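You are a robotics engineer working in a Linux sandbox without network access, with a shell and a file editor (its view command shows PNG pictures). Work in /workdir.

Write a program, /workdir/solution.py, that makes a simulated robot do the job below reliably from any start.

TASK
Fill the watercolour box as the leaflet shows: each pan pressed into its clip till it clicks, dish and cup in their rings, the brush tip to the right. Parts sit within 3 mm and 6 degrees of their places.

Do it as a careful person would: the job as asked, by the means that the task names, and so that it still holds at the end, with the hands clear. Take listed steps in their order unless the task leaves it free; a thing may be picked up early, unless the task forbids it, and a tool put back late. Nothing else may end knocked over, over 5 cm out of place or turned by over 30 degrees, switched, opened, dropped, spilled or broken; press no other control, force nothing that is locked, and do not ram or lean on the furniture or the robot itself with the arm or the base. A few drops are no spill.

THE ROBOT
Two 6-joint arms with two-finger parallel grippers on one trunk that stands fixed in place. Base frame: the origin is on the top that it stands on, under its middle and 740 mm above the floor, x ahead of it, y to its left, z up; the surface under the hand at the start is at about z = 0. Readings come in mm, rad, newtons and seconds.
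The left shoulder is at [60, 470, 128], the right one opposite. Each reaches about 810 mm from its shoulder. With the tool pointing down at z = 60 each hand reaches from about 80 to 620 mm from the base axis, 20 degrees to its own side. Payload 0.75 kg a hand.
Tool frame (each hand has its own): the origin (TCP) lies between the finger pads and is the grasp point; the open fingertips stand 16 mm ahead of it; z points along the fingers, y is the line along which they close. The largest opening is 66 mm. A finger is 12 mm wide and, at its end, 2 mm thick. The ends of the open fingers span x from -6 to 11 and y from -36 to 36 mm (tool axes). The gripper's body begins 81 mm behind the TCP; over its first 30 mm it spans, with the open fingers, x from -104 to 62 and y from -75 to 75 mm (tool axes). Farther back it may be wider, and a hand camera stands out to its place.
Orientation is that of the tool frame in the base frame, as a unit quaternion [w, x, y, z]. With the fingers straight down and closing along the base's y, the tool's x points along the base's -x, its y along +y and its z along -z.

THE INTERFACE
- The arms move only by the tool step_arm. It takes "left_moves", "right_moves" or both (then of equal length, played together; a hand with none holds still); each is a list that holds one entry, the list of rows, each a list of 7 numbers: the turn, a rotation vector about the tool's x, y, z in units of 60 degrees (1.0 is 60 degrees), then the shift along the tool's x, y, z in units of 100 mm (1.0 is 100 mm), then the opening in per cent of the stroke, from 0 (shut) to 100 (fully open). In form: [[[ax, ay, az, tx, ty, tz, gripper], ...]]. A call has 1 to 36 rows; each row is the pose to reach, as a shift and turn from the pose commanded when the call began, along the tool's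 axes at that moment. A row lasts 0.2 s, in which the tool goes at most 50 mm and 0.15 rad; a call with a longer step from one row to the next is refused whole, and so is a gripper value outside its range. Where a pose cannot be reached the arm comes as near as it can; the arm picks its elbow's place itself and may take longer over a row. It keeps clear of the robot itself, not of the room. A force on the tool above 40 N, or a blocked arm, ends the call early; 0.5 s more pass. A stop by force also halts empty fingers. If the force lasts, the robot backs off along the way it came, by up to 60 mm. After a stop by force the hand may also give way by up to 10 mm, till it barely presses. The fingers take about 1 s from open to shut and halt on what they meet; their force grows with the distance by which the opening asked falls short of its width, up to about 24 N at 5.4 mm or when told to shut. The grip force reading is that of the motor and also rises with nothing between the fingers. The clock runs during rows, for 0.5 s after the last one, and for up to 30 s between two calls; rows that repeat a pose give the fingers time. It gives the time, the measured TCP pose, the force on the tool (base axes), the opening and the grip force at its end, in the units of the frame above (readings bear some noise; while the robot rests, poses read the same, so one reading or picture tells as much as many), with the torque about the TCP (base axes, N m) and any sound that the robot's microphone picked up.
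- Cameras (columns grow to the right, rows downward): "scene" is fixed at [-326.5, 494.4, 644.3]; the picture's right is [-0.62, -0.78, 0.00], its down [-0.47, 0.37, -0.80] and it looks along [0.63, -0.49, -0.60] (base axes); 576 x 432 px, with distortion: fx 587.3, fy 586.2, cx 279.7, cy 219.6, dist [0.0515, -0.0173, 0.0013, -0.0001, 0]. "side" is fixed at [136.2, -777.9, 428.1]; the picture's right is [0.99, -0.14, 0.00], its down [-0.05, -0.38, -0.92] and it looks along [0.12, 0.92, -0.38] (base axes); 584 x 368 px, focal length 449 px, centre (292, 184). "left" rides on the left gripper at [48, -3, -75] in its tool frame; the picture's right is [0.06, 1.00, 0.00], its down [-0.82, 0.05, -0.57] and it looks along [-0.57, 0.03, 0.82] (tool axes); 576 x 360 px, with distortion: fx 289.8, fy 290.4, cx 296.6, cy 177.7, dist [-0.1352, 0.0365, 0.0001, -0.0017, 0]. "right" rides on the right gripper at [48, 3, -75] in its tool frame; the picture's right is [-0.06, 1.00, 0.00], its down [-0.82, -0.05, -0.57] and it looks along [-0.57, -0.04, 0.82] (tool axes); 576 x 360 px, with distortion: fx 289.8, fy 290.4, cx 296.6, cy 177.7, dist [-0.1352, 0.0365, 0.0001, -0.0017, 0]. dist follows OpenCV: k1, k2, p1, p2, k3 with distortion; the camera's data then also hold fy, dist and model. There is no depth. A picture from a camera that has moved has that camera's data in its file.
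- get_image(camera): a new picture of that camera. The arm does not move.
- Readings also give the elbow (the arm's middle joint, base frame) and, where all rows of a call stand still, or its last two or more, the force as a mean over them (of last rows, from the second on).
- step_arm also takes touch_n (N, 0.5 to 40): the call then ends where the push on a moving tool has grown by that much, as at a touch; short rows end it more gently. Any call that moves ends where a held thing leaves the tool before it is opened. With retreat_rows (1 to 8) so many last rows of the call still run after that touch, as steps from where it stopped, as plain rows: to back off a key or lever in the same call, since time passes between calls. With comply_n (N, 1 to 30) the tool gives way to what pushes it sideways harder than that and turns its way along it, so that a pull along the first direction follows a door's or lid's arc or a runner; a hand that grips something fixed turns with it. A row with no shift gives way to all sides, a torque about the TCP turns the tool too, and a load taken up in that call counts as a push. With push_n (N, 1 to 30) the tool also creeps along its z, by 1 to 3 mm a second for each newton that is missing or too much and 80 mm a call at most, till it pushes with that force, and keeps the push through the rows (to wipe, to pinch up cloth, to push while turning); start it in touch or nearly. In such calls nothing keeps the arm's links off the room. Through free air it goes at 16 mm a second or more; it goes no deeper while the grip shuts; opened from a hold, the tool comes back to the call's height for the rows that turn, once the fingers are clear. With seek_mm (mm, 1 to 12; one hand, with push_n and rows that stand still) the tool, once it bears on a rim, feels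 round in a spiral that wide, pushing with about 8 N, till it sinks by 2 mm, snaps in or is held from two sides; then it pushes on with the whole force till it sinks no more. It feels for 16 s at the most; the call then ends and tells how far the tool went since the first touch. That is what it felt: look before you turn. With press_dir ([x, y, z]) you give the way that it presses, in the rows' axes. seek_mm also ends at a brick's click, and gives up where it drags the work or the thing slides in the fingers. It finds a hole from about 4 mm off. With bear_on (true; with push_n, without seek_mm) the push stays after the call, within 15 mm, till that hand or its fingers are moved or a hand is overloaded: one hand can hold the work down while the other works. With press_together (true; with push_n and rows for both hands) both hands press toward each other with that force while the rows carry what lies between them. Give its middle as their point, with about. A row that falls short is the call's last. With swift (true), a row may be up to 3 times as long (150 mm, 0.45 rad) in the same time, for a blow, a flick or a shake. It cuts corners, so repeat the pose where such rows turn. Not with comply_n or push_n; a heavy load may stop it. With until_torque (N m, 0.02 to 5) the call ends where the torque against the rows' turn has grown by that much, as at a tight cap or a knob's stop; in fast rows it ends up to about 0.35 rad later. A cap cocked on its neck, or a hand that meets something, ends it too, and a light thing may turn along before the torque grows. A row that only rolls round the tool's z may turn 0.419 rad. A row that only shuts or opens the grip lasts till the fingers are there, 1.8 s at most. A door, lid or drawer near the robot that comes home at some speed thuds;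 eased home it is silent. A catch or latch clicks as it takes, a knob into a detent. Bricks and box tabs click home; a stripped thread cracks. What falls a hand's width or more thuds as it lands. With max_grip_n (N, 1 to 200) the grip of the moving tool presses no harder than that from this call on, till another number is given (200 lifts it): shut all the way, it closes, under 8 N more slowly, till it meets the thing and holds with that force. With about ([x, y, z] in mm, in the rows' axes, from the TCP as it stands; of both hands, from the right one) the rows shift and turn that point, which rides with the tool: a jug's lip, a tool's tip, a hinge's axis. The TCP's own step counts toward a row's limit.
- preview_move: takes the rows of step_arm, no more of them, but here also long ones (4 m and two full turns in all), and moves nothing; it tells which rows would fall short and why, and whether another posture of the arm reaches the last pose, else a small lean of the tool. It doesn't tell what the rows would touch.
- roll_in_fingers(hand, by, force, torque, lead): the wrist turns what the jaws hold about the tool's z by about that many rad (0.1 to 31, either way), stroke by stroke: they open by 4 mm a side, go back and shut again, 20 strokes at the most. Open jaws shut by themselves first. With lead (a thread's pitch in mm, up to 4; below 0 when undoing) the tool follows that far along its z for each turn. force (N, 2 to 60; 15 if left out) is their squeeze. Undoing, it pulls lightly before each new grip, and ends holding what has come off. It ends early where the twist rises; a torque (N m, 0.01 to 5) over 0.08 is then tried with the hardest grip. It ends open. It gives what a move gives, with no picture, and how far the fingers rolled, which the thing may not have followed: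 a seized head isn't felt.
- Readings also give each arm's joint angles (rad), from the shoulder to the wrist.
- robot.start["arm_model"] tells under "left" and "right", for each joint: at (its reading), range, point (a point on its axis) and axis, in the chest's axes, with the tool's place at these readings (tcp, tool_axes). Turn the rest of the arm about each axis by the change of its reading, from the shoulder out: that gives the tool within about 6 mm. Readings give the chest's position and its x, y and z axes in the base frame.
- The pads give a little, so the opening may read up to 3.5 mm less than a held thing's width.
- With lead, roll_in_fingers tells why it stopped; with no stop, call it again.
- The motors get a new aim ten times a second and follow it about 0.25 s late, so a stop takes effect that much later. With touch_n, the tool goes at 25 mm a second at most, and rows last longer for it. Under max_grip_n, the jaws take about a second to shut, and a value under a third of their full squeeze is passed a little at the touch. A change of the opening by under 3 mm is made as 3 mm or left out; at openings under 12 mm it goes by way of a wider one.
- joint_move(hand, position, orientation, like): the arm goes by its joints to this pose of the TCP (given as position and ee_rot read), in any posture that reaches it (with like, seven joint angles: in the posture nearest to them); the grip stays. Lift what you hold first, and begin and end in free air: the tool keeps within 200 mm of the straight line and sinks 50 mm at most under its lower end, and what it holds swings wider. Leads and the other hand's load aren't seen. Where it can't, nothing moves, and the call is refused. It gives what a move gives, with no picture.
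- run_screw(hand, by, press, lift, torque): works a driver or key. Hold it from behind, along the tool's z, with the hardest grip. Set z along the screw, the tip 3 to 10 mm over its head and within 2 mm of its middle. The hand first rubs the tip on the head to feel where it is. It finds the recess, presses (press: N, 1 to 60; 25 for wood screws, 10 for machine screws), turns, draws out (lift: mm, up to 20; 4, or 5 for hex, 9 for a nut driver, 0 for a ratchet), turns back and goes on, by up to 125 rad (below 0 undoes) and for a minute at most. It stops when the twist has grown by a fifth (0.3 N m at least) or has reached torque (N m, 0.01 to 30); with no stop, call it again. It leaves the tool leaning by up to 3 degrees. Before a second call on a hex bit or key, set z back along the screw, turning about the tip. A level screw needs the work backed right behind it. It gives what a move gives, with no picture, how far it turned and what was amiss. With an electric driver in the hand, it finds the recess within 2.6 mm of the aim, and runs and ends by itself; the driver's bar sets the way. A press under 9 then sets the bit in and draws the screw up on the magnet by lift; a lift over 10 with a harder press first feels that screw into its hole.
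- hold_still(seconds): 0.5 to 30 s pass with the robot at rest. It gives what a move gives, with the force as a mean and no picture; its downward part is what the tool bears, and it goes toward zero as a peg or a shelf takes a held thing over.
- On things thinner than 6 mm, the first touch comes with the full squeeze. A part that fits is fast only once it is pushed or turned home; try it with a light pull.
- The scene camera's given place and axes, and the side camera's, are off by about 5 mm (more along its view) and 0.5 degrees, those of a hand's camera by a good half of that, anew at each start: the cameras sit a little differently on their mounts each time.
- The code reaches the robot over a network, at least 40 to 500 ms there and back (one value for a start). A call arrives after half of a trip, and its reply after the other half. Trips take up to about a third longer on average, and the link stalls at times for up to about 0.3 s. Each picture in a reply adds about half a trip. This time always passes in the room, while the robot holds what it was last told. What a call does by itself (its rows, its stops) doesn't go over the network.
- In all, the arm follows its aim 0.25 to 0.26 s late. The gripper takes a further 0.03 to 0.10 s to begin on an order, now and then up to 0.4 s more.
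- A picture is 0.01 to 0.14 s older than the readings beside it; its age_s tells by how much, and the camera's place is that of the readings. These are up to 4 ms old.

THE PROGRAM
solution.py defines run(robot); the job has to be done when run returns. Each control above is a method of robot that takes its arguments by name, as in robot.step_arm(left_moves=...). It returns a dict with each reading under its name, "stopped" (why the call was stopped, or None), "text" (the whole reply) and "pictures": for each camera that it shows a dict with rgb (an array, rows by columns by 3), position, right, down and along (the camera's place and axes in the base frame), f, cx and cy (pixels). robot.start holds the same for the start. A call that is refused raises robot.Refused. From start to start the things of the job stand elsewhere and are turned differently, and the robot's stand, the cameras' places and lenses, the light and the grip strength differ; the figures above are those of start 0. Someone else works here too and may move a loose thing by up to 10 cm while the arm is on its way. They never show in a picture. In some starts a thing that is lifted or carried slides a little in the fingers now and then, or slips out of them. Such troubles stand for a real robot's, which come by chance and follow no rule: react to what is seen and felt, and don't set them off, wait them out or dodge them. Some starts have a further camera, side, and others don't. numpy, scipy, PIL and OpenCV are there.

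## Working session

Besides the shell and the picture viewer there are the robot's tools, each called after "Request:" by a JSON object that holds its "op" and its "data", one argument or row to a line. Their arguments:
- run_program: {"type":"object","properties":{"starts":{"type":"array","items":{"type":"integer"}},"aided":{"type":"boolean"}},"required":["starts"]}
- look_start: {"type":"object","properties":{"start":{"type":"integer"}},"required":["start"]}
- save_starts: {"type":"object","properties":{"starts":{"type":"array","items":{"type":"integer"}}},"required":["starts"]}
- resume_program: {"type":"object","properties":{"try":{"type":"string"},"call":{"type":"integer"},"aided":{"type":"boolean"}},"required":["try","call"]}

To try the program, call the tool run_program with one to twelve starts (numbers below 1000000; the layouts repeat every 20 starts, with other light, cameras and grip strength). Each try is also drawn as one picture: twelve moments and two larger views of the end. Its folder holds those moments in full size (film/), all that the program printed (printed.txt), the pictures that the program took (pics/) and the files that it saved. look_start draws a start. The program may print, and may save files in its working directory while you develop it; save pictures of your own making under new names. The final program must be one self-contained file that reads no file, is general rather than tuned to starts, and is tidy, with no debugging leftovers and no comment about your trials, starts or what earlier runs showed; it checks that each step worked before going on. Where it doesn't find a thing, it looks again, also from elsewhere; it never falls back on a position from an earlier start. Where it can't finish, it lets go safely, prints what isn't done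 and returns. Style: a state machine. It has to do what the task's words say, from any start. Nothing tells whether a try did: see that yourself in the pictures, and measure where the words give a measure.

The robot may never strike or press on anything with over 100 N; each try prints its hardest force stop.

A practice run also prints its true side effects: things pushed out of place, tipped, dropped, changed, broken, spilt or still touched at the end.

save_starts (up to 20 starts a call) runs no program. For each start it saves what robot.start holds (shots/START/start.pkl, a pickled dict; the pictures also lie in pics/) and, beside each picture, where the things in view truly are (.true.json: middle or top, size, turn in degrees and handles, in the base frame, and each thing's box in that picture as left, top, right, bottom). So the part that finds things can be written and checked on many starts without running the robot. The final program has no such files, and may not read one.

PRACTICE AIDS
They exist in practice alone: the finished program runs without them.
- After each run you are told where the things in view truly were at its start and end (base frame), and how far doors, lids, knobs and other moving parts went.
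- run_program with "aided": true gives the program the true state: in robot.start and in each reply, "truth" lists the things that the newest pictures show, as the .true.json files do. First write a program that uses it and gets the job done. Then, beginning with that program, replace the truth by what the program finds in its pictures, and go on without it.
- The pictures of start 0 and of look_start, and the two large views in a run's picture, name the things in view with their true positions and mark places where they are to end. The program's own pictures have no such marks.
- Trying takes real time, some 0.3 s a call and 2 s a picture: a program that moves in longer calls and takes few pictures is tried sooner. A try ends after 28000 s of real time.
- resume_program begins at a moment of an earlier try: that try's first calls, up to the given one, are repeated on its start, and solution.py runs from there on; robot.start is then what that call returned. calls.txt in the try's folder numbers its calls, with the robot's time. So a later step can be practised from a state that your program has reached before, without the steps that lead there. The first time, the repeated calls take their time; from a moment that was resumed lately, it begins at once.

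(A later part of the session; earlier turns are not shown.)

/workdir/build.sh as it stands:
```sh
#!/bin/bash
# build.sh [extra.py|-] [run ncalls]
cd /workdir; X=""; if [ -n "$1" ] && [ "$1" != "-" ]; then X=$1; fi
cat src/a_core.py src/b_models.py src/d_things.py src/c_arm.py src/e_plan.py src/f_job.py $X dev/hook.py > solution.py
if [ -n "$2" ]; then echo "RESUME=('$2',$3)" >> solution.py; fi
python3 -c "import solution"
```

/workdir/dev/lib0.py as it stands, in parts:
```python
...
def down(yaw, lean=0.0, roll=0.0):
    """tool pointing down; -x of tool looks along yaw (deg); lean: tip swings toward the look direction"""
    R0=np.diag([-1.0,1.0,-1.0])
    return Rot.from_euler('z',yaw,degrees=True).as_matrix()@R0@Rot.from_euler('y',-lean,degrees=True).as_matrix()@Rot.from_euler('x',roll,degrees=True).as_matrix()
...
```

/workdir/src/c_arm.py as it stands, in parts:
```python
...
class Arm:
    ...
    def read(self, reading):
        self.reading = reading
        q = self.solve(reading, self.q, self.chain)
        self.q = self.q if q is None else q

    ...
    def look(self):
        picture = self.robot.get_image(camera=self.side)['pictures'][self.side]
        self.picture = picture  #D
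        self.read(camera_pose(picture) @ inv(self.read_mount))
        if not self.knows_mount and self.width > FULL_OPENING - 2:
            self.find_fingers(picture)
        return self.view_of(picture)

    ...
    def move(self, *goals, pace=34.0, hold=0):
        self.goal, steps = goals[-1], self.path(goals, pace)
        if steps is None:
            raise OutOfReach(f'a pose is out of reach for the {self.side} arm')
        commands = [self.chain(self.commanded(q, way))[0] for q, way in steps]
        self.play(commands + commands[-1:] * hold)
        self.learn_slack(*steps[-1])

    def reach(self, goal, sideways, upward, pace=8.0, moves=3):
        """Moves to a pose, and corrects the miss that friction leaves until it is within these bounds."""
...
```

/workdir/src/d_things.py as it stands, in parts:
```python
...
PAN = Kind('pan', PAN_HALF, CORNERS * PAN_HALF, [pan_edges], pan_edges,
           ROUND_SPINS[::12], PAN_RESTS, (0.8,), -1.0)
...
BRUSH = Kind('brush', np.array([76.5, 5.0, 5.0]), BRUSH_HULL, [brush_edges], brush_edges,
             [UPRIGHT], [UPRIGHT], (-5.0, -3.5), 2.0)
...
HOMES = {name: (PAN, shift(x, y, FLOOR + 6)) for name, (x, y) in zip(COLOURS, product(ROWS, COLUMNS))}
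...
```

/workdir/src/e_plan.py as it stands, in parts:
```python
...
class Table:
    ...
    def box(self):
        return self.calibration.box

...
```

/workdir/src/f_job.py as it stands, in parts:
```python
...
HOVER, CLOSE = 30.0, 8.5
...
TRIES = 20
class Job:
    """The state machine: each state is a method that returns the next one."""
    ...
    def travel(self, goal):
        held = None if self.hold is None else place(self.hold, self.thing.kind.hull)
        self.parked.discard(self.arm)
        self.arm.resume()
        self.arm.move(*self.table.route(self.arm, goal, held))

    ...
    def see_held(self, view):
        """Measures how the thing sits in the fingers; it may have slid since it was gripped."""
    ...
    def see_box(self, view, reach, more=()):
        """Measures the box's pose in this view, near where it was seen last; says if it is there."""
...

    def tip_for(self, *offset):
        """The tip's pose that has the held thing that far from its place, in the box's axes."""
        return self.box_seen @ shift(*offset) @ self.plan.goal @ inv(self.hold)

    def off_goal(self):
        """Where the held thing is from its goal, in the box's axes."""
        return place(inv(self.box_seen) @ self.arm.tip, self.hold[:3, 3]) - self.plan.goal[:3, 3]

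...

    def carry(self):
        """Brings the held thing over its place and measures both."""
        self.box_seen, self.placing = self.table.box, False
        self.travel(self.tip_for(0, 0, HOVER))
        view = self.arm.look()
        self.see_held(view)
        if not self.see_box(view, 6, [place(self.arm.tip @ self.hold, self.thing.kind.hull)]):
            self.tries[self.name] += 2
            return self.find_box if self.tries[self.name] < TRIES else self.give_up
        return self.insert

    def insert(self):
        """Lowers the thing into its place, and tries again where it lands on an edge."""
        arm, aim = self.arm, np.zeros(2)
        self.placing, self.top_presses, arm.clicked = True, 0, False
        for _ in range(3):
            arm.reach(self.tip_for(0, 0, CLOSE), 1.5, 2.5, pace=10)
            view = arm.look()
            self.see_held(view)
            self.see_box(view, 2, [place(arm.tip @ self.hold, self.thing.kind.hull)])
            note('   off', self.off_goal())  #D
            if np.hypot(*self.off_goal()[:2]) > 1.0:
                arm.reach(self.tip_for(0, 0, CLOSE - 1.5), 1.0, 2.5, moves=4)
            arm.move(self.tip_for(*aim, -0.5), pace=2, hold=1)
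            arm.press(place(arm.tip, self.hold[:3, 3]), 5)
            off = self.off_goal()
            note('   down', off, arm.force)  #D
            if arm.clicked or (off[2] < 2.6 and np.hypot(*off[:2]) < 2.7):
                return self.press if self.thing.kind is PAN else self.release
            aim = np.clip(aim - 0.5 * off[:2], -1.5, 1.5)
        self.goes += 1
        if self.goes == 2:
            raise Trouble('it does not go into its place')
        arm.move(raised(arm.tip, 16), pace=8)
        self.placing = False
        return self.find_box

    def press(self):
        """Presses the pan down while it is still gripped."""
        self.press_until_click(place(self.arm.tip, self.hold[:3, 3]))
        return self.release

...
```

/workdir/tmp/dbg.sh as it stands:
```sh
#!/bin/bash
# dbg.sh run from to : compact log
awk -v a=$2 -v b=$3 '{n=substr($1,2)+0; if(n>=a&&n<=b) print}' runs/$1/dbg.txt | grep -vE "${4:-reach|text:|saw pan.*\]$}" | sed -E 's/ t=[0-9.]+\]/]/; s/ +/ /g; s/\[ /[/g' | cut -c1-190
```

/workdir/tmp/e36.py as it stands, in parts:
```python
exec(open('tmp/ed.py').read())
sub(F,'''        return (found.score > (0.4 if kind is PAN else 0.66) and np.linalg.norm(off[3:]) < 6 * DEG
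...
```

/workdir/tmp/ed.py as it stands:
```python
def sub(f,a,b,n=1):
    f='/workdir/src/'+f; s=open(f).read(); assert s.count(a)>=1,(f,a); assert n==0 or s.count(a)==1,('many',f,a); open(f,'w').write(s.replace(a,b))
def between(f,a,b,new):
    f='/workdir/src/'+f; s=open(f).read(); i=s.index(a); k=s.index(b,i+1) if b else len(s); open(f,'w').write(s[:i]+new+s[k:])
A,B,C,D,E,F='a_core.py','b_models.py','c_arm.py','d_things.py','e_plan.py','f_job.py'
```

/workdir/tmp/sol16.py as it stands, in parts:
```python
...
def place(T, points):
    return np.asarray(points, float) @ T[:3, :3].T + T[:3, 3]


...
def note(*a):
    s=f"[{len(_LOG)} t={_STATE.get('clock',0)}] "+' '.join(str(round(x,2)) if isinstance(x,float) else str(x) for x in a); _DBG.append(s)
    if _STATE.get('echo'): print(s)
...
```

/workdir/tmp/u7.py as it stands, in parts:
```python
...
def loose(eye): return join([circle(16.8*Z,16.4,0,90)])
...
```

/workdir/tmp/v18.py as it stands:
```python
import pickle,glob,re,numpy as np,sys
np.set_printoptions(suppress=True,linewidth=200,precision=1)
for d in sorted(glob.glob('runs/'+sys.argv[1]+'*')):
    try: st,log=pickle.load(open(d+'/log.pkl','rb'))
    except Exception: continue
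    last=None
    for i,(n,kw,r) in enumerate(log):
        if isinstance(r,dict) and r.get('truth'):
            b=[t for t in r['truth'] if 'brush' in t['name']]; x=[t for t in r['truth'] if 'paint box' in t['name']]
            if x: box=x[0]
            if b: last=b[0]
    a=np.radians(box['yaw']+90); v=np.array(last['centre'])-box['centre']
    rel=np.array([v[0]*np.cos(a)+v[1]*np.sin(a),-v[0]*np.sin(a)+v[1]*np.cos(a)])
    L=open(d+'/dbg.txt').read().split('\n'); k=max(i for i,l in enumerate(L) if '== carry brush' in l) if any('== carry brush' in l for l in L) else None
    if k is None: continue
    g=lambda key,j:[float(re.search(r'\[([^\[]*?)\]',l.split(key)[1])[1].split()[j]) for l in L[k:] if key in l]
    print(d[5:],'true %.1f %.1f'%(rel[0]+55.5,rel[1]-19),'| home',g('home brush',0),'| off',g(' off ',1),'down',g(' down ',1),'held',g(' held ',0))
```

Request:
{"op": "run_program", "data": {
  "starts": [20,22,23,24,26,29,31,32,34,36,39,55],
  "aided": true
}}

```text
start 20: the program ran to its end; ended at 750 s after 364 calls; force stops 0; side effects: none; picture: runs/021_start20/film.png
truly, at the start (base frame, mm): porcelain mixing dish middle [367.0, -177.0, 20.0], turned -154.0 degrees; copper water cup middle [396.0, -259.0, 29.0], turned -153.0 degrees; pocket brush middle [225.0, -247.0, 23.0], turned -90.0 degrees; paint pan middle [323.0, 222.0, 18.0], turned 162.0 degrees; paint pan middle [254.0, 241.0, 18.0], turned 98.0 degrees; paint pan middle [427.0, 192.0, 18.0], turned -177.0 degrees; paint pan middle [191.0, 162.0, 18.0], turned -88.0 degrees; paint pan middle [381.0, 291.0, 18.0], turned 77.0 degrees; paint pan middle [375.0, 211.0, 18.0], turned -91.0 degrees; paint pan middle [182.0, 316.0, 18.0], turned -74.0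 degrees; paint pan middle [305.0, 263.0, 18.0], turned -93.0 degrees; paint pan middle [189.0, 225.0, 18.0], turned -20.0 degrees; paint pan middle [270.0, 150.0, 18.0], turned -79.0 degrees; enamel paint box middle [295.0, 10.0, 20.0], turned -90.0 degrees; watercolour box leaflet middle [590.0, 61.0, 133.0], turned -86.0 degrees; watercolour ware board middle [320.0, 10.0, 12.0], turned -90.0 degrees
truly, at the end (base frame, mm): porcelain mixing dish middle [336.0, -61.0, 24.0], turned -156.0 degrees; copper water cup middle [276.0, -62.0, 33.0], turned -150.0 degrees; pocket brush middle [238.0, 30.0, 27.0], turned -90.0 degrees; paint pan middle [337.0, 94.0, 22.0], turned -89.0 degrees; paint pan middle [337.0, 68.0, 22.0], turned -90.0 degrees; paint pan middle [337.0, 42.0, 22.0], turned 91.0 degrees; paint pan middle [338.0, 16.0, 22.0], turned 91.0 degrees; paint pan middle [338.0, -10.0, 22.0], turned 91.0 degrees; paint pan middle [281.0, 93.0, 22.0], turned -89.0 degrees; paint pan middle [281.0, 67.0, 22.0], turned -90.0 degrees; paint pan middle [281.0, 41.0, 22.0], turned -89.0 degrees; paint pan middle [282.0, 15.0, 22.0], turned -89.0 degrees; paint pan middle [282.0, -11.0, 22.0], turned 91.0 degrees
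cup: the right arm was stopped: stopped in row 6 (right hand): the held thing left the tool; the commanded pose is now the measured one
The box is filled.

start 22: the program ran to its end; ended at 528 s after 344 calls; force stops 0; side effects: none; picture: runs/021_start22/film.png
truly, at the start (base frame, mm): porcelain mixing dish middle [432.0, -192.0, 20.0], turned 94.0 degrees; copper water cup middle [440.0, -319.0, 29.0], turned 100.0 degrees; pocket brush middle [225.0, -297.0, 23.0], turned -90.0 degrees; paint pan middle [305.0, 161.0, 18.0], turned -86.0 degrees; paint pan middle [251.0, 195.0, 18.0], turned -134.0 degrees; paint pan middle [375.0, 109.0, 18.0], turned -95.0 degrees; paint pan middle [235.0, 109.0, 18.0], turned -85.0 degrees; paint pan middle [432.0, 258.0, 18.0], turned -86.0 degrees; paint pan middle [457.0, 164.0, 18.0], turned -139.0 degrees; paint pan middle [231.0, 290.0, 18.0], turned 66.0 degrees; paint pan middle [349.0, 240.0, 18.0], turned -96.0 degrees; paint pan middle [202.0, 157.0, 18.0], turned 120.0 degrees; paint pan middle [305.0, 109.0, 18.0], turned -90.0 degrees; enamel paint box middle [295.0, -40.0, 20.0], turned -90.0 degrees; watercolour ware board middle [320.0, -40.0, 12.0], turned -90.0 degrees; watercolour box leaflet middle [601.0, -56.0, 133.0], turned -93.0 degrees
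truly, at the end (base frame, mm): porcelain mixing dish middle [337.0, -111.0, 24.0], turned 138.0 degrees; copper water cup middle [276.0, -112.0, 33.0], turned 80.0 degrees; pocket brush middle [238.0, -19.0, 27.0], turned -89.0 degrees; paint pan middle [337.0, 43.0, 22.0], turned -89.0 degrees; paint pan middle [337.0, 17.0, 22.0], turned -90.0 degrees; paint pan middle [337.0, -9.0, 22.0], turned -90.0 degrees; paint pan middle [338.0, -35.0, 22.0], turned 91.0 degrees; paint pan middle [338.0, -61.0, 22.0], turned -89.0 degrees; paint pan middle [281.0, 43.0, 22.0], turned 91.0 degrees; paint pan middle [281.0, 17.0, 22.0], turned 90.0 degrees; paint pan middle [281.0, -9.0, 22.0], turned -89.0 degrees; paint pan middle [282.0, -35.0, 22.0], turned -89.0 degrees; paint pan middle [282.0, -61.0, 22.0], turned -89.0 degrees; enamel paint box middle [294.0, -39.0, 20.0], turned -89.0 degrees; watercolour ware board middle [320.0, -40.0, 12.0], turned -90.0 degrees
The box is filled.

start 23: the program ran to its end; ended at 598 s after 377 calls; force stops 0; side effects: none; picture: runs/021_start23/film.png
truly, at the start (base frame, mm): porcelain mixing dish middle [428.0, -295.0, 20.0], turned -49.0 degrees; copper water cup middle [368.0, -468.0, 17.0], turned 145.0 degrees; pocket brush middle [226.0, -346.0, 23.0], turned -90.0 degrees; paint pan middle [311.0, 132.0, 18.0], turned 55.0 degrees; paint pan middle [187.0, 182.0, 18.0], turned 73.0 degrees; paint pan middle [406.0, 42.0, 18.0], turned -177.0 degrees; paint pan middle [164.0, 13.0, 6.0], turned 13.0 degrees; paint pan middle [361.0, 241.0, 18.0], turned -151.0 degrees; paint pan middle [375.0, 111.0, 18.0], turned -91.0 degrees; paint pan middle [235.0, 215.0, 18.0], turned -95.0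 degrees; paint pan middle [340.0, 181.0, 18.0], turned -162.0 degrees; paint pan middle [220.0, 125.0, 18.0], turned -28.0 degrees; paint pan middle [289.0, 59.0, 18.0], turned -113.0 degrees; enamel paint box middle [295.0, -90.0, 20.0], turned -90.0 degrees; watercolour ware board middle [320.0, -90.0, 12.0], turned -90.0 degrees; watercolour box leaflet middle [592.0, -108.0, 133.0], turned -95.0 degrees
truly, at the end (base frame, mm): porcelain mixing dish middle [340.0, -164.0, 24.0], turned 31.0 degrees; copper water cup middle [279.0, -165.0, 33.0], turned 147.0 degrees; pocket brush middle [244.0, -73.0, 27.0], turned -90.0 degrees; paint pan middle [343.0, -9.0, 22.0], turned 90.0 degrees; paint pan middle [342.0, -35.0, 22.0], turned 90.0 degrees; paint pan middle [342.0, -61.0, 22.0], turned 90.0 degrees; paint pan middle [342.0, -87.0, 22.0], turned 90.0 degrees; paint pan middle [342.0, -113.0, 22.0], turned -90.0 degrees; paint pan middle [287.0, -9.0, 22.0], turned -90.0 degrees; paint pan middle [286.0, -35.0, 22.0], turned -90.0 degrees; paint pan middle [286.0, -61.0, 22.0], turned -90.0 degrees; paint pan middle [286.0, -87.0, 22.0], turned -90.0 degrees; paint pan middle [286.0, -113.0, 22.0], turned -91.0 degrees; enamel paint box middle [298.0, -91.0, 20.0], turned -90.0 degrees; watercolour ware board middle [320.0, -90.0, 12.0], turned -90.0 degrees
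The box is filled.

start 24: the program ran to its end; ended at 719 s after 370 calls; force stops 0; side effects: none; picture: runs/021_start24/film.png
truly, at the start (base frame, mm): porcelain mixing dish middle [309.0, -170.0, 20.0], turned -110.0 degrees; copper water cup middle [218.0, -251.0, 29.0], turned 77.0 degrees; pocket brush middle [125.0, -247.0, 23.0], turned -90.0 degrees; paint pan middle [267.0, 195.0, 18.0], turned -137.0 degrees; paint pan middle [50.0, 266.0, 6.0], turned -164.0 degrees; paint pan middle [306.0, 102.0, 18.0], turned -23.0 degrees; paint pan middle [83.0, 174.0, 18.0], turned 160.0 degrees; paint pan middle [305.0, 347.0, 18.0], turned 136.0 degrees; paint pan middle [337.0, 218.0, 18.0], turned -43.0 degrees; paint pan middle [140.0, 330.0, 18.0], turned -122.0 degrees; paint pan middle [227.0, 271.0, 18.0], turned -81.0 degrees; paint pan middle [135.0, 211.0, 18.0], turned -92.0 degrees; paint pan middle [206.0, 175.0, 18.0], turned 22.0 degrees; watercolour box leaflet middle [507.0, -68.0, 133.0], turned -89.0 degrees
truly, at the end (base frame, mm): porcelain mixing dish middle [234.0, -63.0, 24.0], turned -37.0 degrees; copper water cup middle [174.0, -64.0, 33.0], turned 79.0 degrees; pocket brush middle [136.0, 28.0, 27.0], turned -89.0 degrees; paint pan middle [234.0, 92.0, 22.0], turned -89.0 degrees; paint pan middle [235.0, 66.0, 22.0], turned 90.0 degrees; paint pan middle [235.0, 40.0, 22.0], turned 91.0 degrees; paint pan middle [235.0, 14.0, 22.0], turned 91.0 degrees; paint pan middle [235.0, -12.0, 22.0], turned -89.0 degrees; paint pan middle [178.0, 91.0, 22.0], turned 90.0 degrees; paint pan middle [179.0, 65.0, 22.0], turned -89.0 degrees; paint pan middle [179.0, 39.0, 22.0], turned -89.0 degrees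; paint pan middle [179.0, 13.0, 22.0], turned -89.0 degrees; paint pan middle [179.0, -13.0, 22.0], turned 91.0 degrees
The box is filled.

start 26: the program ran to its end; ended at 615 s after 356 calls; force stops 0; side effects: none; picture: runs/021_start26/film.png
truly, at the start (base frame, mm): porcelain mixing dish middle [399.0, -275.0, 20.0], turned -98.0 degrees; copper water cup middle [374.0, -378.0, 29.0], turned 37.0 degrees; pocket brush middle [225.0, -347.0, 23.0], turned -90.0 degrees; paint pan middle [305.0, 111.0, 18.0], turned -86.0 degrees; paint pan middle [134.0, 134.0, 6.0], turned -62.0 degrees; paint pan middle [352.0, 50.0, 18.0], turned 54.0 degrees; paint pan middle [184.0, 27.0, 18.0], turned 50.0 degrees; paint pan middle [340.0, 225.0, 18.0], turned 29.0 degrees; paint pan middle [367.0, 99.0, 18.0], turned 86.0 degrees; paint pan middle [152.0, 244.0, 10.0], turned 141.0 degrees; paint pan middle [305.0, 163.0, 18.0], turned -93.0 degrees; paint pan middle [146.0, 77.0, 6.0], turned 52.0 degrees; paint pan middle [305.0, 59.0, 18.0], turned -90.0 degrees; enamel paint box middle [295.0, -90.0, 20.0], turned -90.0 degrees; watercolour ware board middle [320.0, -90.0, 12.0], turned -90.0 degrees; watercolour box leaflet middle [580.0, -79.0, 133.0], turned -91.0 degrees
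truly, at the end (base frame, mm): porcelain mixing dish middle [336.0, -169.0, 24.0], turned -36.0 degrees; copper water cup middle [276.0, -169.0, 33.0], turned 37.0 degrees; pocket brush middle [240.0, -76.0, 27.0], turned -91.0 degrees; paint pan middle [340.0, -14.0, 22.0], turned -90.0 degrees; paint pan middle [340.0, -40.0, 22.0], turned 89.0 degrees; paint pan middle [339.0, -66.0, 22.0], turned 89.0 degrees; paint pan middle [339.0, -92.0, 22.0], turned 89.0 degrees; paint pan middle [338.0, -118.0, 22.0], turned 89.0 degrees; paint pan middle [284.0, -13.0, 22.0], turned 89.0 degrees; paint pan middle [284.0, -39.0, 22.0], turned 89.0 degrees; paint pan middle [283.0, -65.0, 22.0], turned -91.0 degrees; paint pan middle [283.0, -91.0, 22.0], turned 89.0 degrees; paint pan middle [282.0, -117.0, 22.0], turned -91.0 degrees; enamel paint box middle [295.0, -95.0, 20.0], turned -91.0 degrees; watercolour ware board middle [320.0, -90.0, 12.0], turned -90.0 degrees
The box is filled.

start 29: the program ran to its end; ended at 909 s after 444 calls; force stops 0; side effects: none; picture: runs/021_start29/film.png
truly, at the start (base frame, mm): porcelain mixing dish middle [440.0, -243.0, 20.0], turned 158.0 degrees; copper water cup middle [330.0, -381.0, 29.0], turned 113.0 degrees; pocket brush middle [225.0, -297.0, 23.0], turned -90.0 degrees; paint pan middle [294.0, 155.0, 18.0], turned -166.0 degrees; paint pan middle [160.0, 212.0, 6.0], turned 121.0 degrees; paint pan middle [426.0, 119.0, 18.0], turned 180.0 degrees; paint pan middle [184.0, 91.0, 18.0], turned -62.0 degrees; paint pan middle [385.0, 241.0, 18.0], turned -150.0 degrees; paint pan middle [375.0, 161.0, 18.0], turned -91.0 degrees; paint pan middle [144.0, 278.0, 6.0], turned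 -86.0 degrees; paint pan middle [305.0, 213.0, 18.0], turned -93.0 degrees; paint pan middle [204.0, 171.0, 18.0], turned 2.0 degrees; paint pan middle [275.0, 104.0, 18.0], turned 72.0 degrees; enamel paint box middle [295.0, -40.0, 20.0], turned -90.0 degrees; watercolour ware board middle [320.0, -40.0, 12.0], turned -90.0 degrees; watercolour box leaflet middle [617.0, -71.0, 133.0], turned -90.0 degrees
truly, at the end (base frame, mm): porcelain mixing dish middle [339.0, -110.0, 24.0], turned 158.0 degrees; copper water cup middle [279.0, -111.0, 33.0], turned -81.0 degrees; pocket brush middle [241.0, -19.0, 27.0], turned -89.0 degrees; paint pan middle [339.0, 45.0, 22.0], turned -89.0 degrees; paint pan middle [340.0, 19.0, 22.0], turned 91.0 degrees; paint pan middle [340.0, -7.0, 22.0], turned 90.0 degrees; paint pan middle [340.0, -33.0, 22.0], turned 91.0 degrees; paint pan middle [341.0, -59.0, 22.0], turned -90.0 degrees; paint pan middle [283.0, 44.0, 22.0], turned -90.0 degrees; paint pan middle [284.0, 18.0, 22.0], turned 90.0 degrees; paint pan middle [284.0, -8.0, 22.0], turned -89.0 degrees; paint pan middle [284.0, -34.0, 22.0], turned 91.0 degrees; paint pan middle [285.0, -60.0, 22.0], turned 90.0 degrees; enamel paint box middle [296.0, -38.0, 20.0], turned -89.0 degrees; watercolour ware board middle [320.0, -40.0, 12.0], turned -90.0 degrees
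dish: the right arm was stopped: stopped in row 5 (right hand): the held thing left the tool; the commanded pose is now the measured one
brush: it is not seated yet
The box is filled.

start 31: the program ran to its end; ended at 539 s after 347 calls; force stops 0; side effects: none; picture: runs/021_start31/film.png
truly, at the start (base frame, mm): porcelain mixing dish middle [360.0, -237.0, 20.0], turned -128.0 degrees; copper water cup middle [411.0, -342.0, 29.0], turned -164.0 degrees; pocket brush middle [225.0, -297.0, 23.0], turned -90.0 degrees; paint pan middle [305.0, 161.0, 18.0], turned -86.0 degrees; paint pan middle [238.0, 228.0, 18.0], turned 79.0 degrees; paint pan middle [408.0, 2.0, 18.0], turned 34.0 degrees; paint pan middle [210.0, 114.0, 18.0], turned -132.0 degrees; paint pan middle [336.0, 256.0, 18.0], turned 42.0 degrees; paint pan middle [455.0, 143.0, 18.0], turned 27.0 degrees; paint pan middle [235.0, 265.0, 18.0], turned -95.0 degrees; paint pan middle [305.0, 213.0, 18.0], turned -93.0 degrees; paint pan middle [235.0, 161.0, 18.0], turned -92.0 degrees; paint pan middle [321.0, 96.0, 18.0], turned 115.0 degrees; enamel paint box middle [295.0, -40.0, 20.0], turned -90.0 degrees; watercolour ware board middle [320.0, -40.0, 12.0], turned -90.0 degrees; watercolour box leaflet middle [590.0, -38.0, 133.0], turned -89.0 degrees
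truly, at the end (base frame, mm): porcelain mixing dish middle [334.0, -112.0, 24.0], turned -123.0 degrees; copper water cup middle [274.0, -113.0, 33.0], turned -169.0 degrees; pocket brush middle [235.0, -22.0, 27.0], turned -89.0 degrees; paint pan middle [333.0, 43.0, 22.0], turned -89.0 degrees; paint pan middle [334.0, 17.0, 22.0], turned 91.0 degrees; paint pan middle [334.0, -9.0, 22.0], turned -89.0 degrees; paint pan middle [335.0, -35.0, 22.0], turned -89.0 degrees; paint pan middle [335.0, -61.0, 22.0], turned 91.0 degrees; paint pan middle [277.0, 42.0, 22.0], turned -89.0 degrees; paint pan middle [278.0, 16.0, 22.0], turned -89.0 degrees; paint pan middle [278.0, -10.0, 22.0], turned -89.0 degrees; paint pan middle [279.0, -36.0, 22.0], turned -88.0 degrees; paint pan middle [279.0, -62.0, 22.0], turned -89.0 degrees; enamel paint box middle [291.0, -40.0, 20.0], turned -89.0 degrees; watercolour ware board middle [320.0, -40.0, 12.0], turned -90.0 degrees
The box is filled.

start 32: the program ran to its end; ended at 580 s after 350 calls; force stops 0; side effects: none; picture: runs/021_start32/film.png
truly, at the start (base frame, mm): porcelain mixing dish middle [365.0, -151.0, 20.0], turned -176.0 degrees; copper water cup middle [271.0, -328.0, 29.0], turned -5.0 degrees; pocket brush middle [175.0, -247.0, 23.0], turned -90.0 degrees; paint pan middle [255.0, 211.0, 18.0], turned -86.0 degrees; paint pan middle [185.0, 263.0, 18.0], turned -88.0 degrees; paint pan middle [365.0, 46.0, 18.0], turned 48.0 degrees; paint pan middle [185.0, 159.0, 18.0], turned -85.0 degrees; paint pan middle [323.0, 278.0, 18.0], turned 35.0 degrees; paint pan middle [364.0, 181.0, 18.0], turned -10.0 degrees; paint pan middle [185.0, 315.0, 18.0], turned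 -95.0 degrees; paint pan middle [262.0, 247.0, 18.0], turned -94.0 degrees; paint pan middle [185.0, 211.0, 18.0], turned -92.0 degrees; paint pan middle [255.0, 159.0, 18.0], turned -90.0 degrees
truly, at the end (base frame, mm): porcelain mixing dish middle [286.0, -64.0, 24.0], turned -176.0 degrees; copper water cup middle [226.0, -65.0, 33.0], turned 167.0 degrees; pocket brush middle [189.0, 27.0, 27.0], turned -90.0 degrees; paint pan middle [288.0, 91.0, 22.0], turned -90.0 degrees; paint pan middle [288.0, 65.0, 22.0], turned -90.0 degrees; paint pan middle [288.0, 39.0, 22.0], turned 90.0 degrees; paint pan middle [288.0, 13.0, 22.0], turned 90.0 degrees; paint pan middle [288.0, -13.0, 22.0], turned 90.0 degrees; paint pan middle [232.0, 91.0, 22.0], turned -90.0 degrees; paint pan middle [232.0, 65.0, 22.0], turned 90.0 degrees; paint pan middle [232.0, 39.0, 22.0], turned -90.0 degrees; paint pan middle [232.0, 13.0, 22.0], turned 90.0 degrees; paint pan middle [232.0, -13.0, 22.0], turned -90.0 degrees
The box is filled.

start 34: the program ran to its end; ended at 595 s after 375 calls; force stops 0; side effects: none; picture: runs/021_start34/film.png
truly, at the start (base frame, mm): porcelain mixing dish middle [388.0, -241.0, 20.0], turned -89.0 degrees; copper water cup middle [356.0, -433.0, 16.0], turned 4.0 degrees; pocket brush middle [175.0, -297.0, 23.0], turned -90.0 degrees; paint pan middle [226.0, 151.0, 18.0], turned 178.0 degrees; paint pan middle [185.0, 213.0, 18.0], turned -88.0 degrees; paint pan middle [380.0, 136.0, 18.0], turned 17.0 degrees; paint pan middle [185.0, 109.0, 18.0], turned -85.0 degrees; paint pan middle [311.0, 229.0, 18.0], turned -164.0 degrees; paint pan middle [325.0, 161.0, 18.0], turned -91.0 degrees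; paint pan middle [107.0, 252.0, 6.0], turned -161.0 degrees; paint pan middle [255.0, 213.0, 18.0], turned -93.0 degrees; paint pan middle [170.0, 155.0, 18.0], turned -147.0 degrees; paint pan middle [296.0, 92.0, 18.0], turned -89.0 degrees; watercolour ware board middle [270.0, -40.0, 12.0], turned -90.0 degrees; enamel paint box middle [245.0, -40.0, 20.0], turned -90.0 degrees; watercolour box leaflet middle [556.0, -74.0, 133.0], turned -90.0 degrees
truly, at the end (base frame, mm): porcelain mixing dish middle [288.0, -111.0, 24.0], turned -89.0 degrees; copper water cup middle [228.0, -110.0, 33.0], turned 67.0 degrees; pocket brush middle [191.0, -18.0, 27.0], turned -90.0 degrees; paint pan middle [290.0, 44.0, 22.0], turned 90.0 degrees; paint pan middle [290.0, 18.0, 22.0], turned 90.0 degrees; paint pan middle [290.0, -8.0, 22.0], turned -90.0 degrees; paint pan middle [290.0, -34.0, 22.0], turned 90.0 degrees; paint pan middle [290.0, -60.0, 22.0], turned -90.0 degrees; paint pan middle [234.0, 44.0, 22.0], turned -90.0 degrees; paint pan middle [234.0, 18.0, 22.0], turned -90.0 degrees; paint pan middle [234.0, -8.0, 22.0], turned -90.0 degrees; paint pan middle [234.0, -34.0, 22.0], turned -90.0 degrees; paint pan middle [234.0, -60.0, 22.0], turned -90.0 degrees; enamel paint box middle [246.0, -38.0, 20.0], turned -90.0 degrees; watercolour ware board middle [270.0, -40.0, 12.0], turned -90.0 degrees
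The box is filled.

start 36: the program ran to its end; ended at 756 s after 390 calls; force stops 0; side effects: none; picture: runs/021_start36/film.png
truly, at the start (base frame, mm): porcelain mixing dish middle [354.0, -248.0, 20.0], turned 119.0 degrees; copper water cup middle [444.0, -291.0, 29.0], turned -119.0 degrees; pocket brush middle [225.0, -297.0, 23.0], turned -90.0 degrees; paint pan middle [305.0, 161.0, 18.0], turned -86.0 degrees; paint pan middle [190.0, 198.0, 18.0], turned -5.0 degrees; paint pan middle [341.0, 112.0, 18.0], turned 6.0 degrees; paint pan middle [140.0, 73.0, 6.0], turned 40.0 degrees; paint pan middle [348.0, 253.0, 18.0], turned 171.0 degrees; paint pan middle [379.0, 177.0, 18.0], turned -155.0 degrees; paint pan middle [160.0, 248.0, 6.0], turned -130.0 degrees; paint pan middle [256.0, 214.0, 18.0], turned 35.0 degrees; paint pan middle [184.0, 148.0, 18.0], turned -152.0 degrees; paint pan middle [255.0, 130.0, 18.0], turned 51.0 degrees; enamel paint box middle [295.0, -40.0, 20.0], turned -90.0 degrees; watercolour ware board middle [320.0, -40.0, 12.0], turned -90.0 degrees; watercolour box leaflet middle [606.0, -103.0, 133.0], turned -91.0 degrees
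truly, at the end (base frame, mm): porcelain mixing dish middle [339.0, -115.0, 24.0], turned 123.0 degrees; copper water cup middle [279.0, -115.0, 33.0], turned 19.0 degrees; pocket brush middle [243.0, -23.0, 27.0], turned -91.0 degrees; paint pan middle [343.0, 39.0, 22.0], turned -91.0 degrees; paint pan middle [343.0, 13.0, 22.0], turned -91.0 degrees; paint pan middle [342.0, -13.0, 22.0], turned 90.0 degrees; paint pan middle [342.0, -39.0, 22.0], turned 89.0 degrees; paint pan middle [342.0, -65.0, 22.0], turned -91.0 degrees; paint pan middle [287.0, 40.0, 22.0], turned -91.0 degrees; paint pan middle [287.0, 14.0, 22.0], turned -91.0 degrees; paint pan middle [286.0, -12.0, 22.0], turned 89.0 degrees; paint pan middle [286.0, -38.0, 22.0], turned -91.0 degrees; paint pan middle [286.0, -64.0, 22.0], turned 89.0 degrees; enamel paint box middle [298.0, -42.0, 20.0], turned -91.0 degrees; watercolour ware board middle [320.0, -40.0, 12.0], turned -90.0 degrees
The box is filled.

start 39: the program ran to its end; ended at 662 s after 387 calls; force stops 0; side effects: none; picture: runs/021_start39/film.png
truly, at the start (base frame, mm): porcelain mixing dish middle [447.0, -248.0, 20.0], turned -82.0 degrees; copper water cup middle [369.0, -348.0, 29.0], turned -74.0 degrees; pocket brush middle [226.0, -296.0, 23.0], turned -90.0 degrees; paint pan middle [305.0, 161.0, 18.0], turned -86.0 degrees; paint pan middle [143.0, 177.0, 6.0], turned -8.0 degrees; paint pan middle [401.0, 108.0, 18.0], turned 140.0 degrees; paint pan middle [155.0, 69.0, 6.0], turned 46.0 degrees; paint pan middle [343.0, 284.0, 18.0], turned -37.0 degrees; paint pan middle [375.0, 161.0, 18.0], turned -91.0 degrees; paint pan middle [228.0, 277.0, 18.0], turned 155.0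 degrees; paint pan middle [256.0, 203.0, 18.0], turned -174.0 degrees; paint pan middle [235.0, 136.0, 18.0], turned -23.0 degrees; paint pan middle [305.0, 109.0, 18.0], turned -90.0 degrees; enamel paint box middle [295.0, -40.0, 20.0], turned -90.0 degrees; watercolour ware board middle [320.0, -40.0, 12.0], turned -90.0 degrees; watercolour box leaflet middle [600.0, -27.0, 133.0], turned -87.0 degrees
truly, at the end (base frame, mm): porcelain mixing dish middle [334.0, -117.0, 24.0], turned -83.0 degrees; copper water cup middle [275.0, -116.0, 33.0], turned -71.0 degrees; pocket brush middle [237.0, -22.0, 27.0], turned -90.0 degrees; paint pan middle [337.0, 38.0, 22.0], turned -90.0 degrees; paint pan middle [337.0, 12.0, 22.0], turned -90.0 degrees; paint pan middle [337.0, -14.0, 22.0], turned -90.0 degrees; paint pan middle [337.0, -40.0, 22.0], turned 90.0 degrees; paint pan middle [337.0, -66.0, 22.0], turned 90.0 degrees; paint pan middle [281.0, 39.0, 22.0], turned -90.0 degrees; paint pan middle [281.0, 13.0, 22.0], turned -90.0 degrees; paint pan middle [281.0, -13.0, 22.0], turned -90.0 degrees; paint pan middle [281.0, -39.0, 22.0], turned -90.0 degrees; paint pan middle [281.0, -65.0, 22.0], turned -90.0 degrees; enamel paint box middle [293.0, -44.0, 20.0], turned -90.0 degrees; watercolour ware board middle [320.0, -40.0, 12.0], turned -90.0 degrees
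The box is filled.

start 55: the program ran to its end; ended at 614 s after 389 calls; force stops 0; side effects: none; picture: runs/021_start55/film.png
truly, at the start (base frame, mm): porcelain mixing dish middle [441.0, -184.0, 20.0], turned -117.0 degrees; copper water cup middle [434.0, -328.0, 29.0], turned 111.0 degrees; pocket brush middle [225.0, -297.0, 23.0], turned -90.0 degrees; paint pan middle [287.0, 177.0, 18.0], turned 93.0 degrees; paint pan middle [202.0, 223.0, 18.0], turned 3.0 degrees; paint pan middle [375.0, 109.0, 18.0], turned -95.0 degrees; paint pan middle [235.0, 109.0, 18.0], turned -85.0 degrees; paint pan middle [339.0, 338.0, 10.0], turned 92.0 degrees; paint pan middle [438.0, 168.0, 18.0], turned 18.0 degrees; paint pan middle [225.0, 335.0, 6.0], turned -172.0 degrees; paint pan middle [288.0, 243.0, 18.0], turned 37.0 degrees; paint pan middle [235.0, 161.0, 18.0], turned -92.0 degrees; paint pan middle [305.0, 109.0, 18.0], turned -90.0 degrees; enamel paint box middle [295.0, -40.0, 20.0], turned -90.0 degrees; watercolour ware board middle [320.0, -40.0, 12.0], turned -90.0 degrees; watercolour box leaflet middle [604.0, -22.0, 133.0], turned -89.0 degrees
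truly, at the end (base frame, mm): porcelain mixing dish middle [332.0, -121.0, 24.0], turned -117.0 degrees; copper water cup middle [272.0, -121.0, 33.0], turned 108.0 degrees; pocket brush middle [235.0, -31.0, 27.0], turned -90.0 degrees; paint pan middle [333.0, 35.0, 22.0], turned 90.0 degrees; paint pan middle [334.0, 9.0, 22.0], turned 90.0 degrees; paint pan middle [334.0, -17.0, 22.0], turned -89.0 degrees; paint pan middle [334.0, -43.0, 22.0], turned 91.0 degrees; paint pan middle [334.0, -69.0, 22.0], turned -89.0 degrees; paint pan middle [277.0, 35.0, 22.0], turned -89.0 degrees; paint pan middle [278.0, 9.0, 22.0], turned -90.0 degrees; paint pan middle [278.0, -17.0, 22.0], turned 90.0 degrees; paint pan middle [278.0, -43.0, 22.0], turned -90.0 degrees; paint pan middle [278.0, -69.0, 22.0], turned -90.0 degrees; enamel paint box middle [290.0, -47.0, 20.0], turned -90.0 degrees; watercolour ware board middle [320.0, -40.0, 12.0], turned -90.0 degrees
The box is filled.
```

```bash
cd /workdir; ls runs/021_start55; python3 tmp/v18.py 021; tmp/dbg.sh 021_start55 360 400 "saw pan"
```

```text
calls.txt
dbg.txt
film
film.png
log.pkl
pics
printed.txt
solution.py
021_start20 true -0.2 1.0 | home [-0.58, 0.38, -0.79] | off [0.76] down [-0.25] held [-0.12, -0.15]
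021_start22 true -0.1 2.0 | home [1.41, 1.81, 1.25] | off [1.63] down [0.59] held [0.64, 0.63]
021_start23 true 1.5 -1.0 | home [-0.67, -0.92, -1.49] | off [0.14] down [-0.11] held [-0.05, -0.16]
021_start24 true 0.8 -0.0 | home [0.51, 0.45, 0.76] | off [0.29] down [0.28] held [0.78, 0.76]
021_start26 true 0.2 -1.0 | home [-0.37, -0.49, -1.51] | off [-1.6] down [0.13] held [-0.02, -0.05]
021_start29 true 0.8 1.0 | home [1.07, 0.83, 0.53] | off [0.1] down [-0.13] held [-1.58, -1.57]
021_start31 true -0.2 -0.0 | home [-0.43, -0.17, -0.51] | off [0.4] down [-0.55] held [-1.37, -1.39]
021_start32 true 0.5 -1.0 | home [-0.51, -0.82, -0.9] | off [-0.44] down [-1.09] held [-0.63, -0.67]
021_start34 true 0.5 1.0 | home [0.19, 0.88, -0.31] | off [0.42] down [0.29] held [0.68, 0.67]
021_start36 true 0.2 -1.0 | home [-0.76, -0.39, -2.09, -0.4, -0.62] | off [-0.88] down [-0.42] held [0.55, 0.56]
021_start39 true -0.5 3.0 | home [2.1, 1.58, 1.82, 0.5] | off [0.59] down [0.73] held [0.94, 0.94]
021_start55 true 0.5 -3.0 | home [-1.85, -1.95, -1.4] | off [-0.18] down [-1.66] held [-0.53, -0.55]
[361] saw brush [225.06 -299.12 23.22 -0. 0. 89.98] 0.95 None
[361] == choose brush
[361] == plan_grip brush
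[361] plan right [225.06 -299.12 23.22 -0. 0. 89.98] pick [-0. -0.34 -0.94] hold [1.13 0. -3.09 0. 160.01 0. ] 25.0 [-55.5 19. 27. 0. 0. 90.01] True
[361] == approach brush
[363] saw brush [225.54 -298.41 23.43 -0. 0. 90.12] 0.97 None
[363] tri [225.34 -298.99 22.86 -0. 0. 90.16]
[363] hover [-0.25 -0.28 0.29 0.06 -0. -0.17]
[363] == grip brush
[364] reach [1.19 0.52 -1.42]
[365] reach [1.14 0.11 -0.02]
[366] grip 8.7 [0.43 0.87 2.83]
[367] == carry brush
[369] held [-0.53 -0.07 -0.6 -0.04 -0.9 0.18] 0.86 102
[369] box [0.25 -0.9 0.86 -0.03 0.77 -0.16] 0.93 107
[369] == insert brush
[370] reach [-0.11 0.58 0.71]
[371] held [-0.55 -0.07 -0.48 -0.01 -1.07 0.17] 0.88 105
[371] box [-0.1 0.33 0.03 0.06 0.09 0.05] 0.76 44
[371] off [-0.71 -0.18 7.3 ]
[373] down [0.78 -1.66 -2.44] [2.41 7.11 11.27]
[373] == release brush
[375] == check brush
[376] reach [0.23 0.66 3.04]
[378] box [0.35 -0.3 0.26 0.04 0.06 0.08] 0.91 142
[380] box [-0.49 0.46 0.47 -0.05 0.18 0.06] 0.95 175
[380] home brush [-1.85 0.07 1.07 0. -1.83 0.41] 0.87 145
[382] box [0.09 1. 0.09 0.15 -0.05 -0.03] 1.0 239
[382] home brush [-1.95 0.11 -0.16 -0.01 -0.21 -0.2 ] 0.91 154
[382] == choose brush
[382] == inspect brush
[384] box [-0.61 0.61 0.09 -0.01 0.07 0.06] 0.98 257
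[384] home dish [-0.32 -0.54 -0.25 0.41 -0.19 -0. ] 0.79 140
[386] box [-0.72 0.76 0.24 -0.13 0.12 0.02] 0.97 207
[386] home cup [-0.02 -0.52 -0.09 1.25 -3.63 0. ] 0.91 82
[388] box [-0.67 -0.21 0.83 0. 0.36 0.07] 0.96 165
[388] home brush [-1.4 0.14 1.06 0. -1.66 0.35] 0.88 147
[388] == finish brush
```

```bash
cd /workdir && for r in 20 29; do n=$(grep TROUBLE runs/021_start$r/dbg.txt | head -1 | sed -E 's/\[([0-9]+) .*/\1/'); tmp/dbg.sh 021_start$r $((n-9)) $((n+22)) "reach|saw pan| box "; done; for r in 20 22 23 24 26 29 31 32 34 36 39 55; do echo $r $(grep -oE "== [a-z_]+" runs/021_start$r/dbg.txt | sort | uniq -c | awk '$3~/survey|examine|set_down|find_box|recover|press_on_top|approach|insert/{printf "%s:%s ",$3,$1}') $(grep -c " down " runs/021_start$r/dbg.txt); done
```

```text
[297] saw brush [222.84 -249.31 23. 0. -0. 89.49] 0.98 None
[297] saw cup [393.96 -262.65 28.65 1.39 90. -1.39] 0.89 None
[297] saw brush [222.47 -249.44 22.82 0. -0. 89.5 ] 0.93 None
[297] saw cup [393.3 -263.05 28.9 0. -0. 176.57] 1.0 None
[297] saw cup [392.69 -262.83 28.88 0. -0. 22.41] 1.0 None
[297] saw brush [221.96 -249.62 22.94 0. -0. 89.97] 0.93 None
[297] saw cup [392.43 -261.29 29.17 0. 0. 114.86] 0.86 None
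[299] == choose cup
[299] == plan_grip cup
[299] plan right [392.69 -262.83 28.88 0. -0. 22.41] pick [-0.34 -0.04 -0.94] hold [-1.27 0. 3.49 -116.41 116.41 -20.53] 48.0 [-18. -72.6 33.1 0. 0. -90.01] True
[299] == approach cup
[301] saw cup [392.29 -261.92 28.81 0. -0. 22.42] 0.78 None
[301] hover [0.24 0.95 0.16 0.01 0. -0.01]
[301] == grip cup
[304] grip 31.9 [-0.19 0.36 1.17]
[305] == carry cup
[306] text: stopped in row 6 (right hand): the held thing left the tool; the commanded pose is now the measured one
[306] TROUBLE the right arm was stopped: stopped in row 6 (right hand): the held thing left the tool; the commanded pose is now the measured one
[306] == recover cup
[309] == look_around cup
[311] saw brush [221.81 -249.01 23.18 0. -0. 89.88] 0.96 None
[311] saw cup [337.09 -261.11 28.82 0. -0. 151.84] 0.99 None
[311] == choose cup
[311] == plan_grip cup
[311] plan right [337.09 -261.11 28.82 0. -0. 151.84] pick [-0.34 -0.01 -0.94] hold [-1.27 0. 3.49 -116.41 116.41 -20.53] 48.0 [-18. -72.6 33.1 0. 0. -90.01] True
[311] == approach cup
[313] saw cup [336.62 -260.35 28.72 -0. 0. 151.86] 0.88 None
[313] hover [0.38 0.78 0.25 0.01 -0. -0.02]
[313] == grip cup
[316] grip 31.6 [0. 0. 3.45]
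[317] == carry cup
[319] held [-0.04 0.04 -0.83 -0.02 -0.39 -0.01] 0.89 56
[319] == insert cup
[321] held [-0.09 0.05 -0.87 0.05 -0.8 0.02] 1.0 63
[321] off [0.11 -0.45 8.63]
[323] down [-0.44 0.39 -0.23] [1.91 2.17 11.01]
[323] == release cup
[325] == check cup
[299] saw brush [230.44 -295.76 23.25 0. -0. 90.56] 0.97 None
[299] saw dish [411.92 -328.47 19.47 -0. 0. 53.3 ] 0.89 None
[299] saw cup [335.66 -379.92 29.12 -110.97 28.8 110.97] 0.72 None
[299] saw brush [229.51 -295.37 23.11 0. -0. 90.76] 0.92 None
[299] saw cup [336.08 -380.39 28.85 0. -0. 152.95] 0.99 None
[299] saw dish [409.77 -328.13 19.53 0. 0. 160.77] 0.87 None
[299] saw brush [229.01 -295.11 23.11 0. -0. 90.65] 0.92 None
[299] saw dish [408.74 -327.71 19.8 0. 0. 145.9 ] 0.8 None
[299] saw cup [334.83 -379.26 28.38 -0. 0. 45.98] 0.87 None
[299] saw dish [407.9 -327.57 20.18 0. -0. 128.71] 0.86 None
[301] == choose dish
[301] == plan_grip dish
[301] plan right [407.9 -327.57 20.18 0. -0. 128.71] pick [-0.34 -0.05 -0.94] hold [-0.69 0. 1.89 -116.41 116.41 -20.53] 64.0 [42.1 -72.6 24.1 0. 0. -90.01] True
[301] == approach dish
[303] saw dish [407.36 -326.4 21.18 0. -0. 128.5 ] 1.0 None
[303] hover [0.68 1.24 -0.83 -0.07 -0. 0.19]
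[303] == grip dish
[306] grip 47.6 [-0.5 0.65 2.34]
[307] == carry dish
[308] text: stopped in row 5 (right hand): the held thing left the tool; the commanded pose is now the measured one
[308] TROUBLE the right arm was stopped: stopped in row 5 (right hand): the held thing left the tool; the commanded pose is now the measured one
[308] == recover dish
[311] == look_around dish
[313] saw cup [334.01 -379.27 28.92 -0. 0. 95.09] 0.86 None
[315] saw brush [228.37 -295.07 22.99 -0. 0. 90.48] 0.92 None
[318] saw cup [333.35 -380.64 28.78 0. -0. 81.46] 0.91 None
[318] saw dish [399.94 -309.95 20.07 0. -0. 89.41] 0.8 None
[318] == choose dish
[318] == plan_grip dish
[318] plan right [399.94 -309.95 20.07 0. -0. 89.41] pick [0.09 0.33 -0.94] hold [-0.69 0. 1.89 -116.41 116.41 -20.53] 64.0 [42.1 -72.6 24.1 0. 0. 165.01] True
[318] == approach dish
[320] saw dish [399.93 -308.38 21.08 0. -0. 89.2 ] 0.99 None
[320] saw cup [333.28 -378.93 29.12 0. 0. 58.27] 0.79 None
[320] hover [1.76 -0.43 -0.44 -0.07 0. 0.2 ]
[320] == grip dish
[323] grip 47.6 [1.26 -0.82 4.74]
[324] == carry dish
[326] held [-0.36 0.02 -1.57 -0.05 -0.59 -0.02] 0.84 114
[326] == insert dish
[328] held [-0.35 0.05 -1.59 -0.15 -0.69 -0.05] 0.93 126
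[328] off [-1.59 1.02 7.89]
20 approach:15 examine:4 find_box:1 insert:13 recover:1 survey:3 13
22 approach:13 examine:5 find_box:1 insert:13 survey:2 13
23 approach:13 examine:3 find_box:2 insert:14 survey:2 16
24 approach:15 examine:5 find_box:1 insert:13 set_down:2 survey:2 14
26 approach:14 examine:3 find_box:1 insert:13 set_down:1 survey:2 13
29 approach:18 examine:6 find_box:1 insert:14 recover:1 set_down:2 survey:3 14
31 approach:13 examine:2 find_box:1 insert:13 survey:2 14
32 approach:16 examine:2 find_box:1 insert:13 set_down:1 survey:2 13
34 approach:14 examine:3 find_box:2 insert:14 set_down:1 survey:2 16
36 approach:16 examine:5 find_box:1 insert:13 press_on_top:1 set_down:2 survey:2 14
39 approach:14 examine:2 find_box:1 insert:13 survey:3 14
55 approach:18 examine:3 find_box:1 insert:13 set_down:1 survey:2 15
```

```bash
cd /workdir && cp -r src src_old7 && cat > tmp/e37.py <<'EOF'
exec(open('tmp/ed.py').read())
between(F,'    def carry(self):','        self.goes += 1','''    def carry(self):
        """Brings the held thing over its place and measures both."""
        self.box_seen, self.placing = self.table.box, False
        self.travel(self.tip_for(0, 0, HOVER))
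        if not self.see_both(6):
            self.tries[self.name] += 2
            return self.find_box if self.tries[self.name] < TRIES else self.give_up
        return self.insert

    def insert(self):
        """Lowers the thing into its place, and tries again where it lands on an edge.
        Nothing guides the brush along its length, so that is measured again as it touches down."""
        arm, aim, guided = self.arm, np.zeros(2), self.thing.kind is not BRUSH
        self.placing, self.top_presses, arm.clicked = True, 0, False
        for leeway in (0.8, 1.1, 1.5):
            arm.reach(self.tip_for(0, 0, CLOSE), 1.5, 2.5, pace=10)
            self.see_both(2)
            note('   off', self.off_goal())  #D
            if np.hypot(*self.off_goal()[:2]) > 1.0:
                arm.reach(self.tip_for(0, 0, CLOSE - 1.5), 1.0, 2.5, moves=4)
            arm.move(self.tip_for(*aim, -0.5), pace=2, hold=1)
            if guided:
                arm.press(place(arm.tip, self.hold[:3, 3]), 5)
            else:
                note('   blind', self.off_goal(), arm.force)  #D
                self.see_both(2)
            off = self.off_goal()
            note('   down', off, arm.force)  #D
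            if arm.clicked or off[2] < 2.6 and np.hypot(*off[:2]) < 2.7 and (guided or abs(off[1]) < leeway):
                return self.press if self.thing.kind is PAN else self.release
            aim = np.clip(aim - 0.5 * off[:2], -1.5, 1.5)
''')
sub(F,'''    def tip_for(self, *offset):''','''    def see_both(self, reach):
        """Measures the held thing and the box in one picture; says if the box is there."""
        view = self.arm.look()
        self.see_held(view)
        return self.see_box(view, reach, [place(self.arm.tip @ self.hold, self.thing.kind.hull)])

    def tip_for(self, *offset):''')
EOF
python3 tmp/e37.py; cat > dev/brush.py <<'EOF'


# ---- development only: places the brush several times
_jinit=Job.__init__
def _only_brush(s,robot):
    _jinit(s,robot); s.second_round=True; s.rounds=0; s.calibrated_first=False
    for n in HOMES:
        if n!='brush': s.tries[n]=TRIES
Job.__init__=_only_brush
def _again(s):
    s.rounds+=1
    if s.rounds>=4 or 'brush' not in s.table.seated: return s.finish
    t=s.table.seated.pop('brush'); t.T=s.table.box@HOMES['brush'][1]; t.quality=0.0; t.side_views=None; s.table.loose.append(t); s.tries['brush']=0
    return s.choose
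_again.__name__='inspect'; Job.inspect=_again
EOF
./build.sh dev/brush.py
```

```text
(no output)
```

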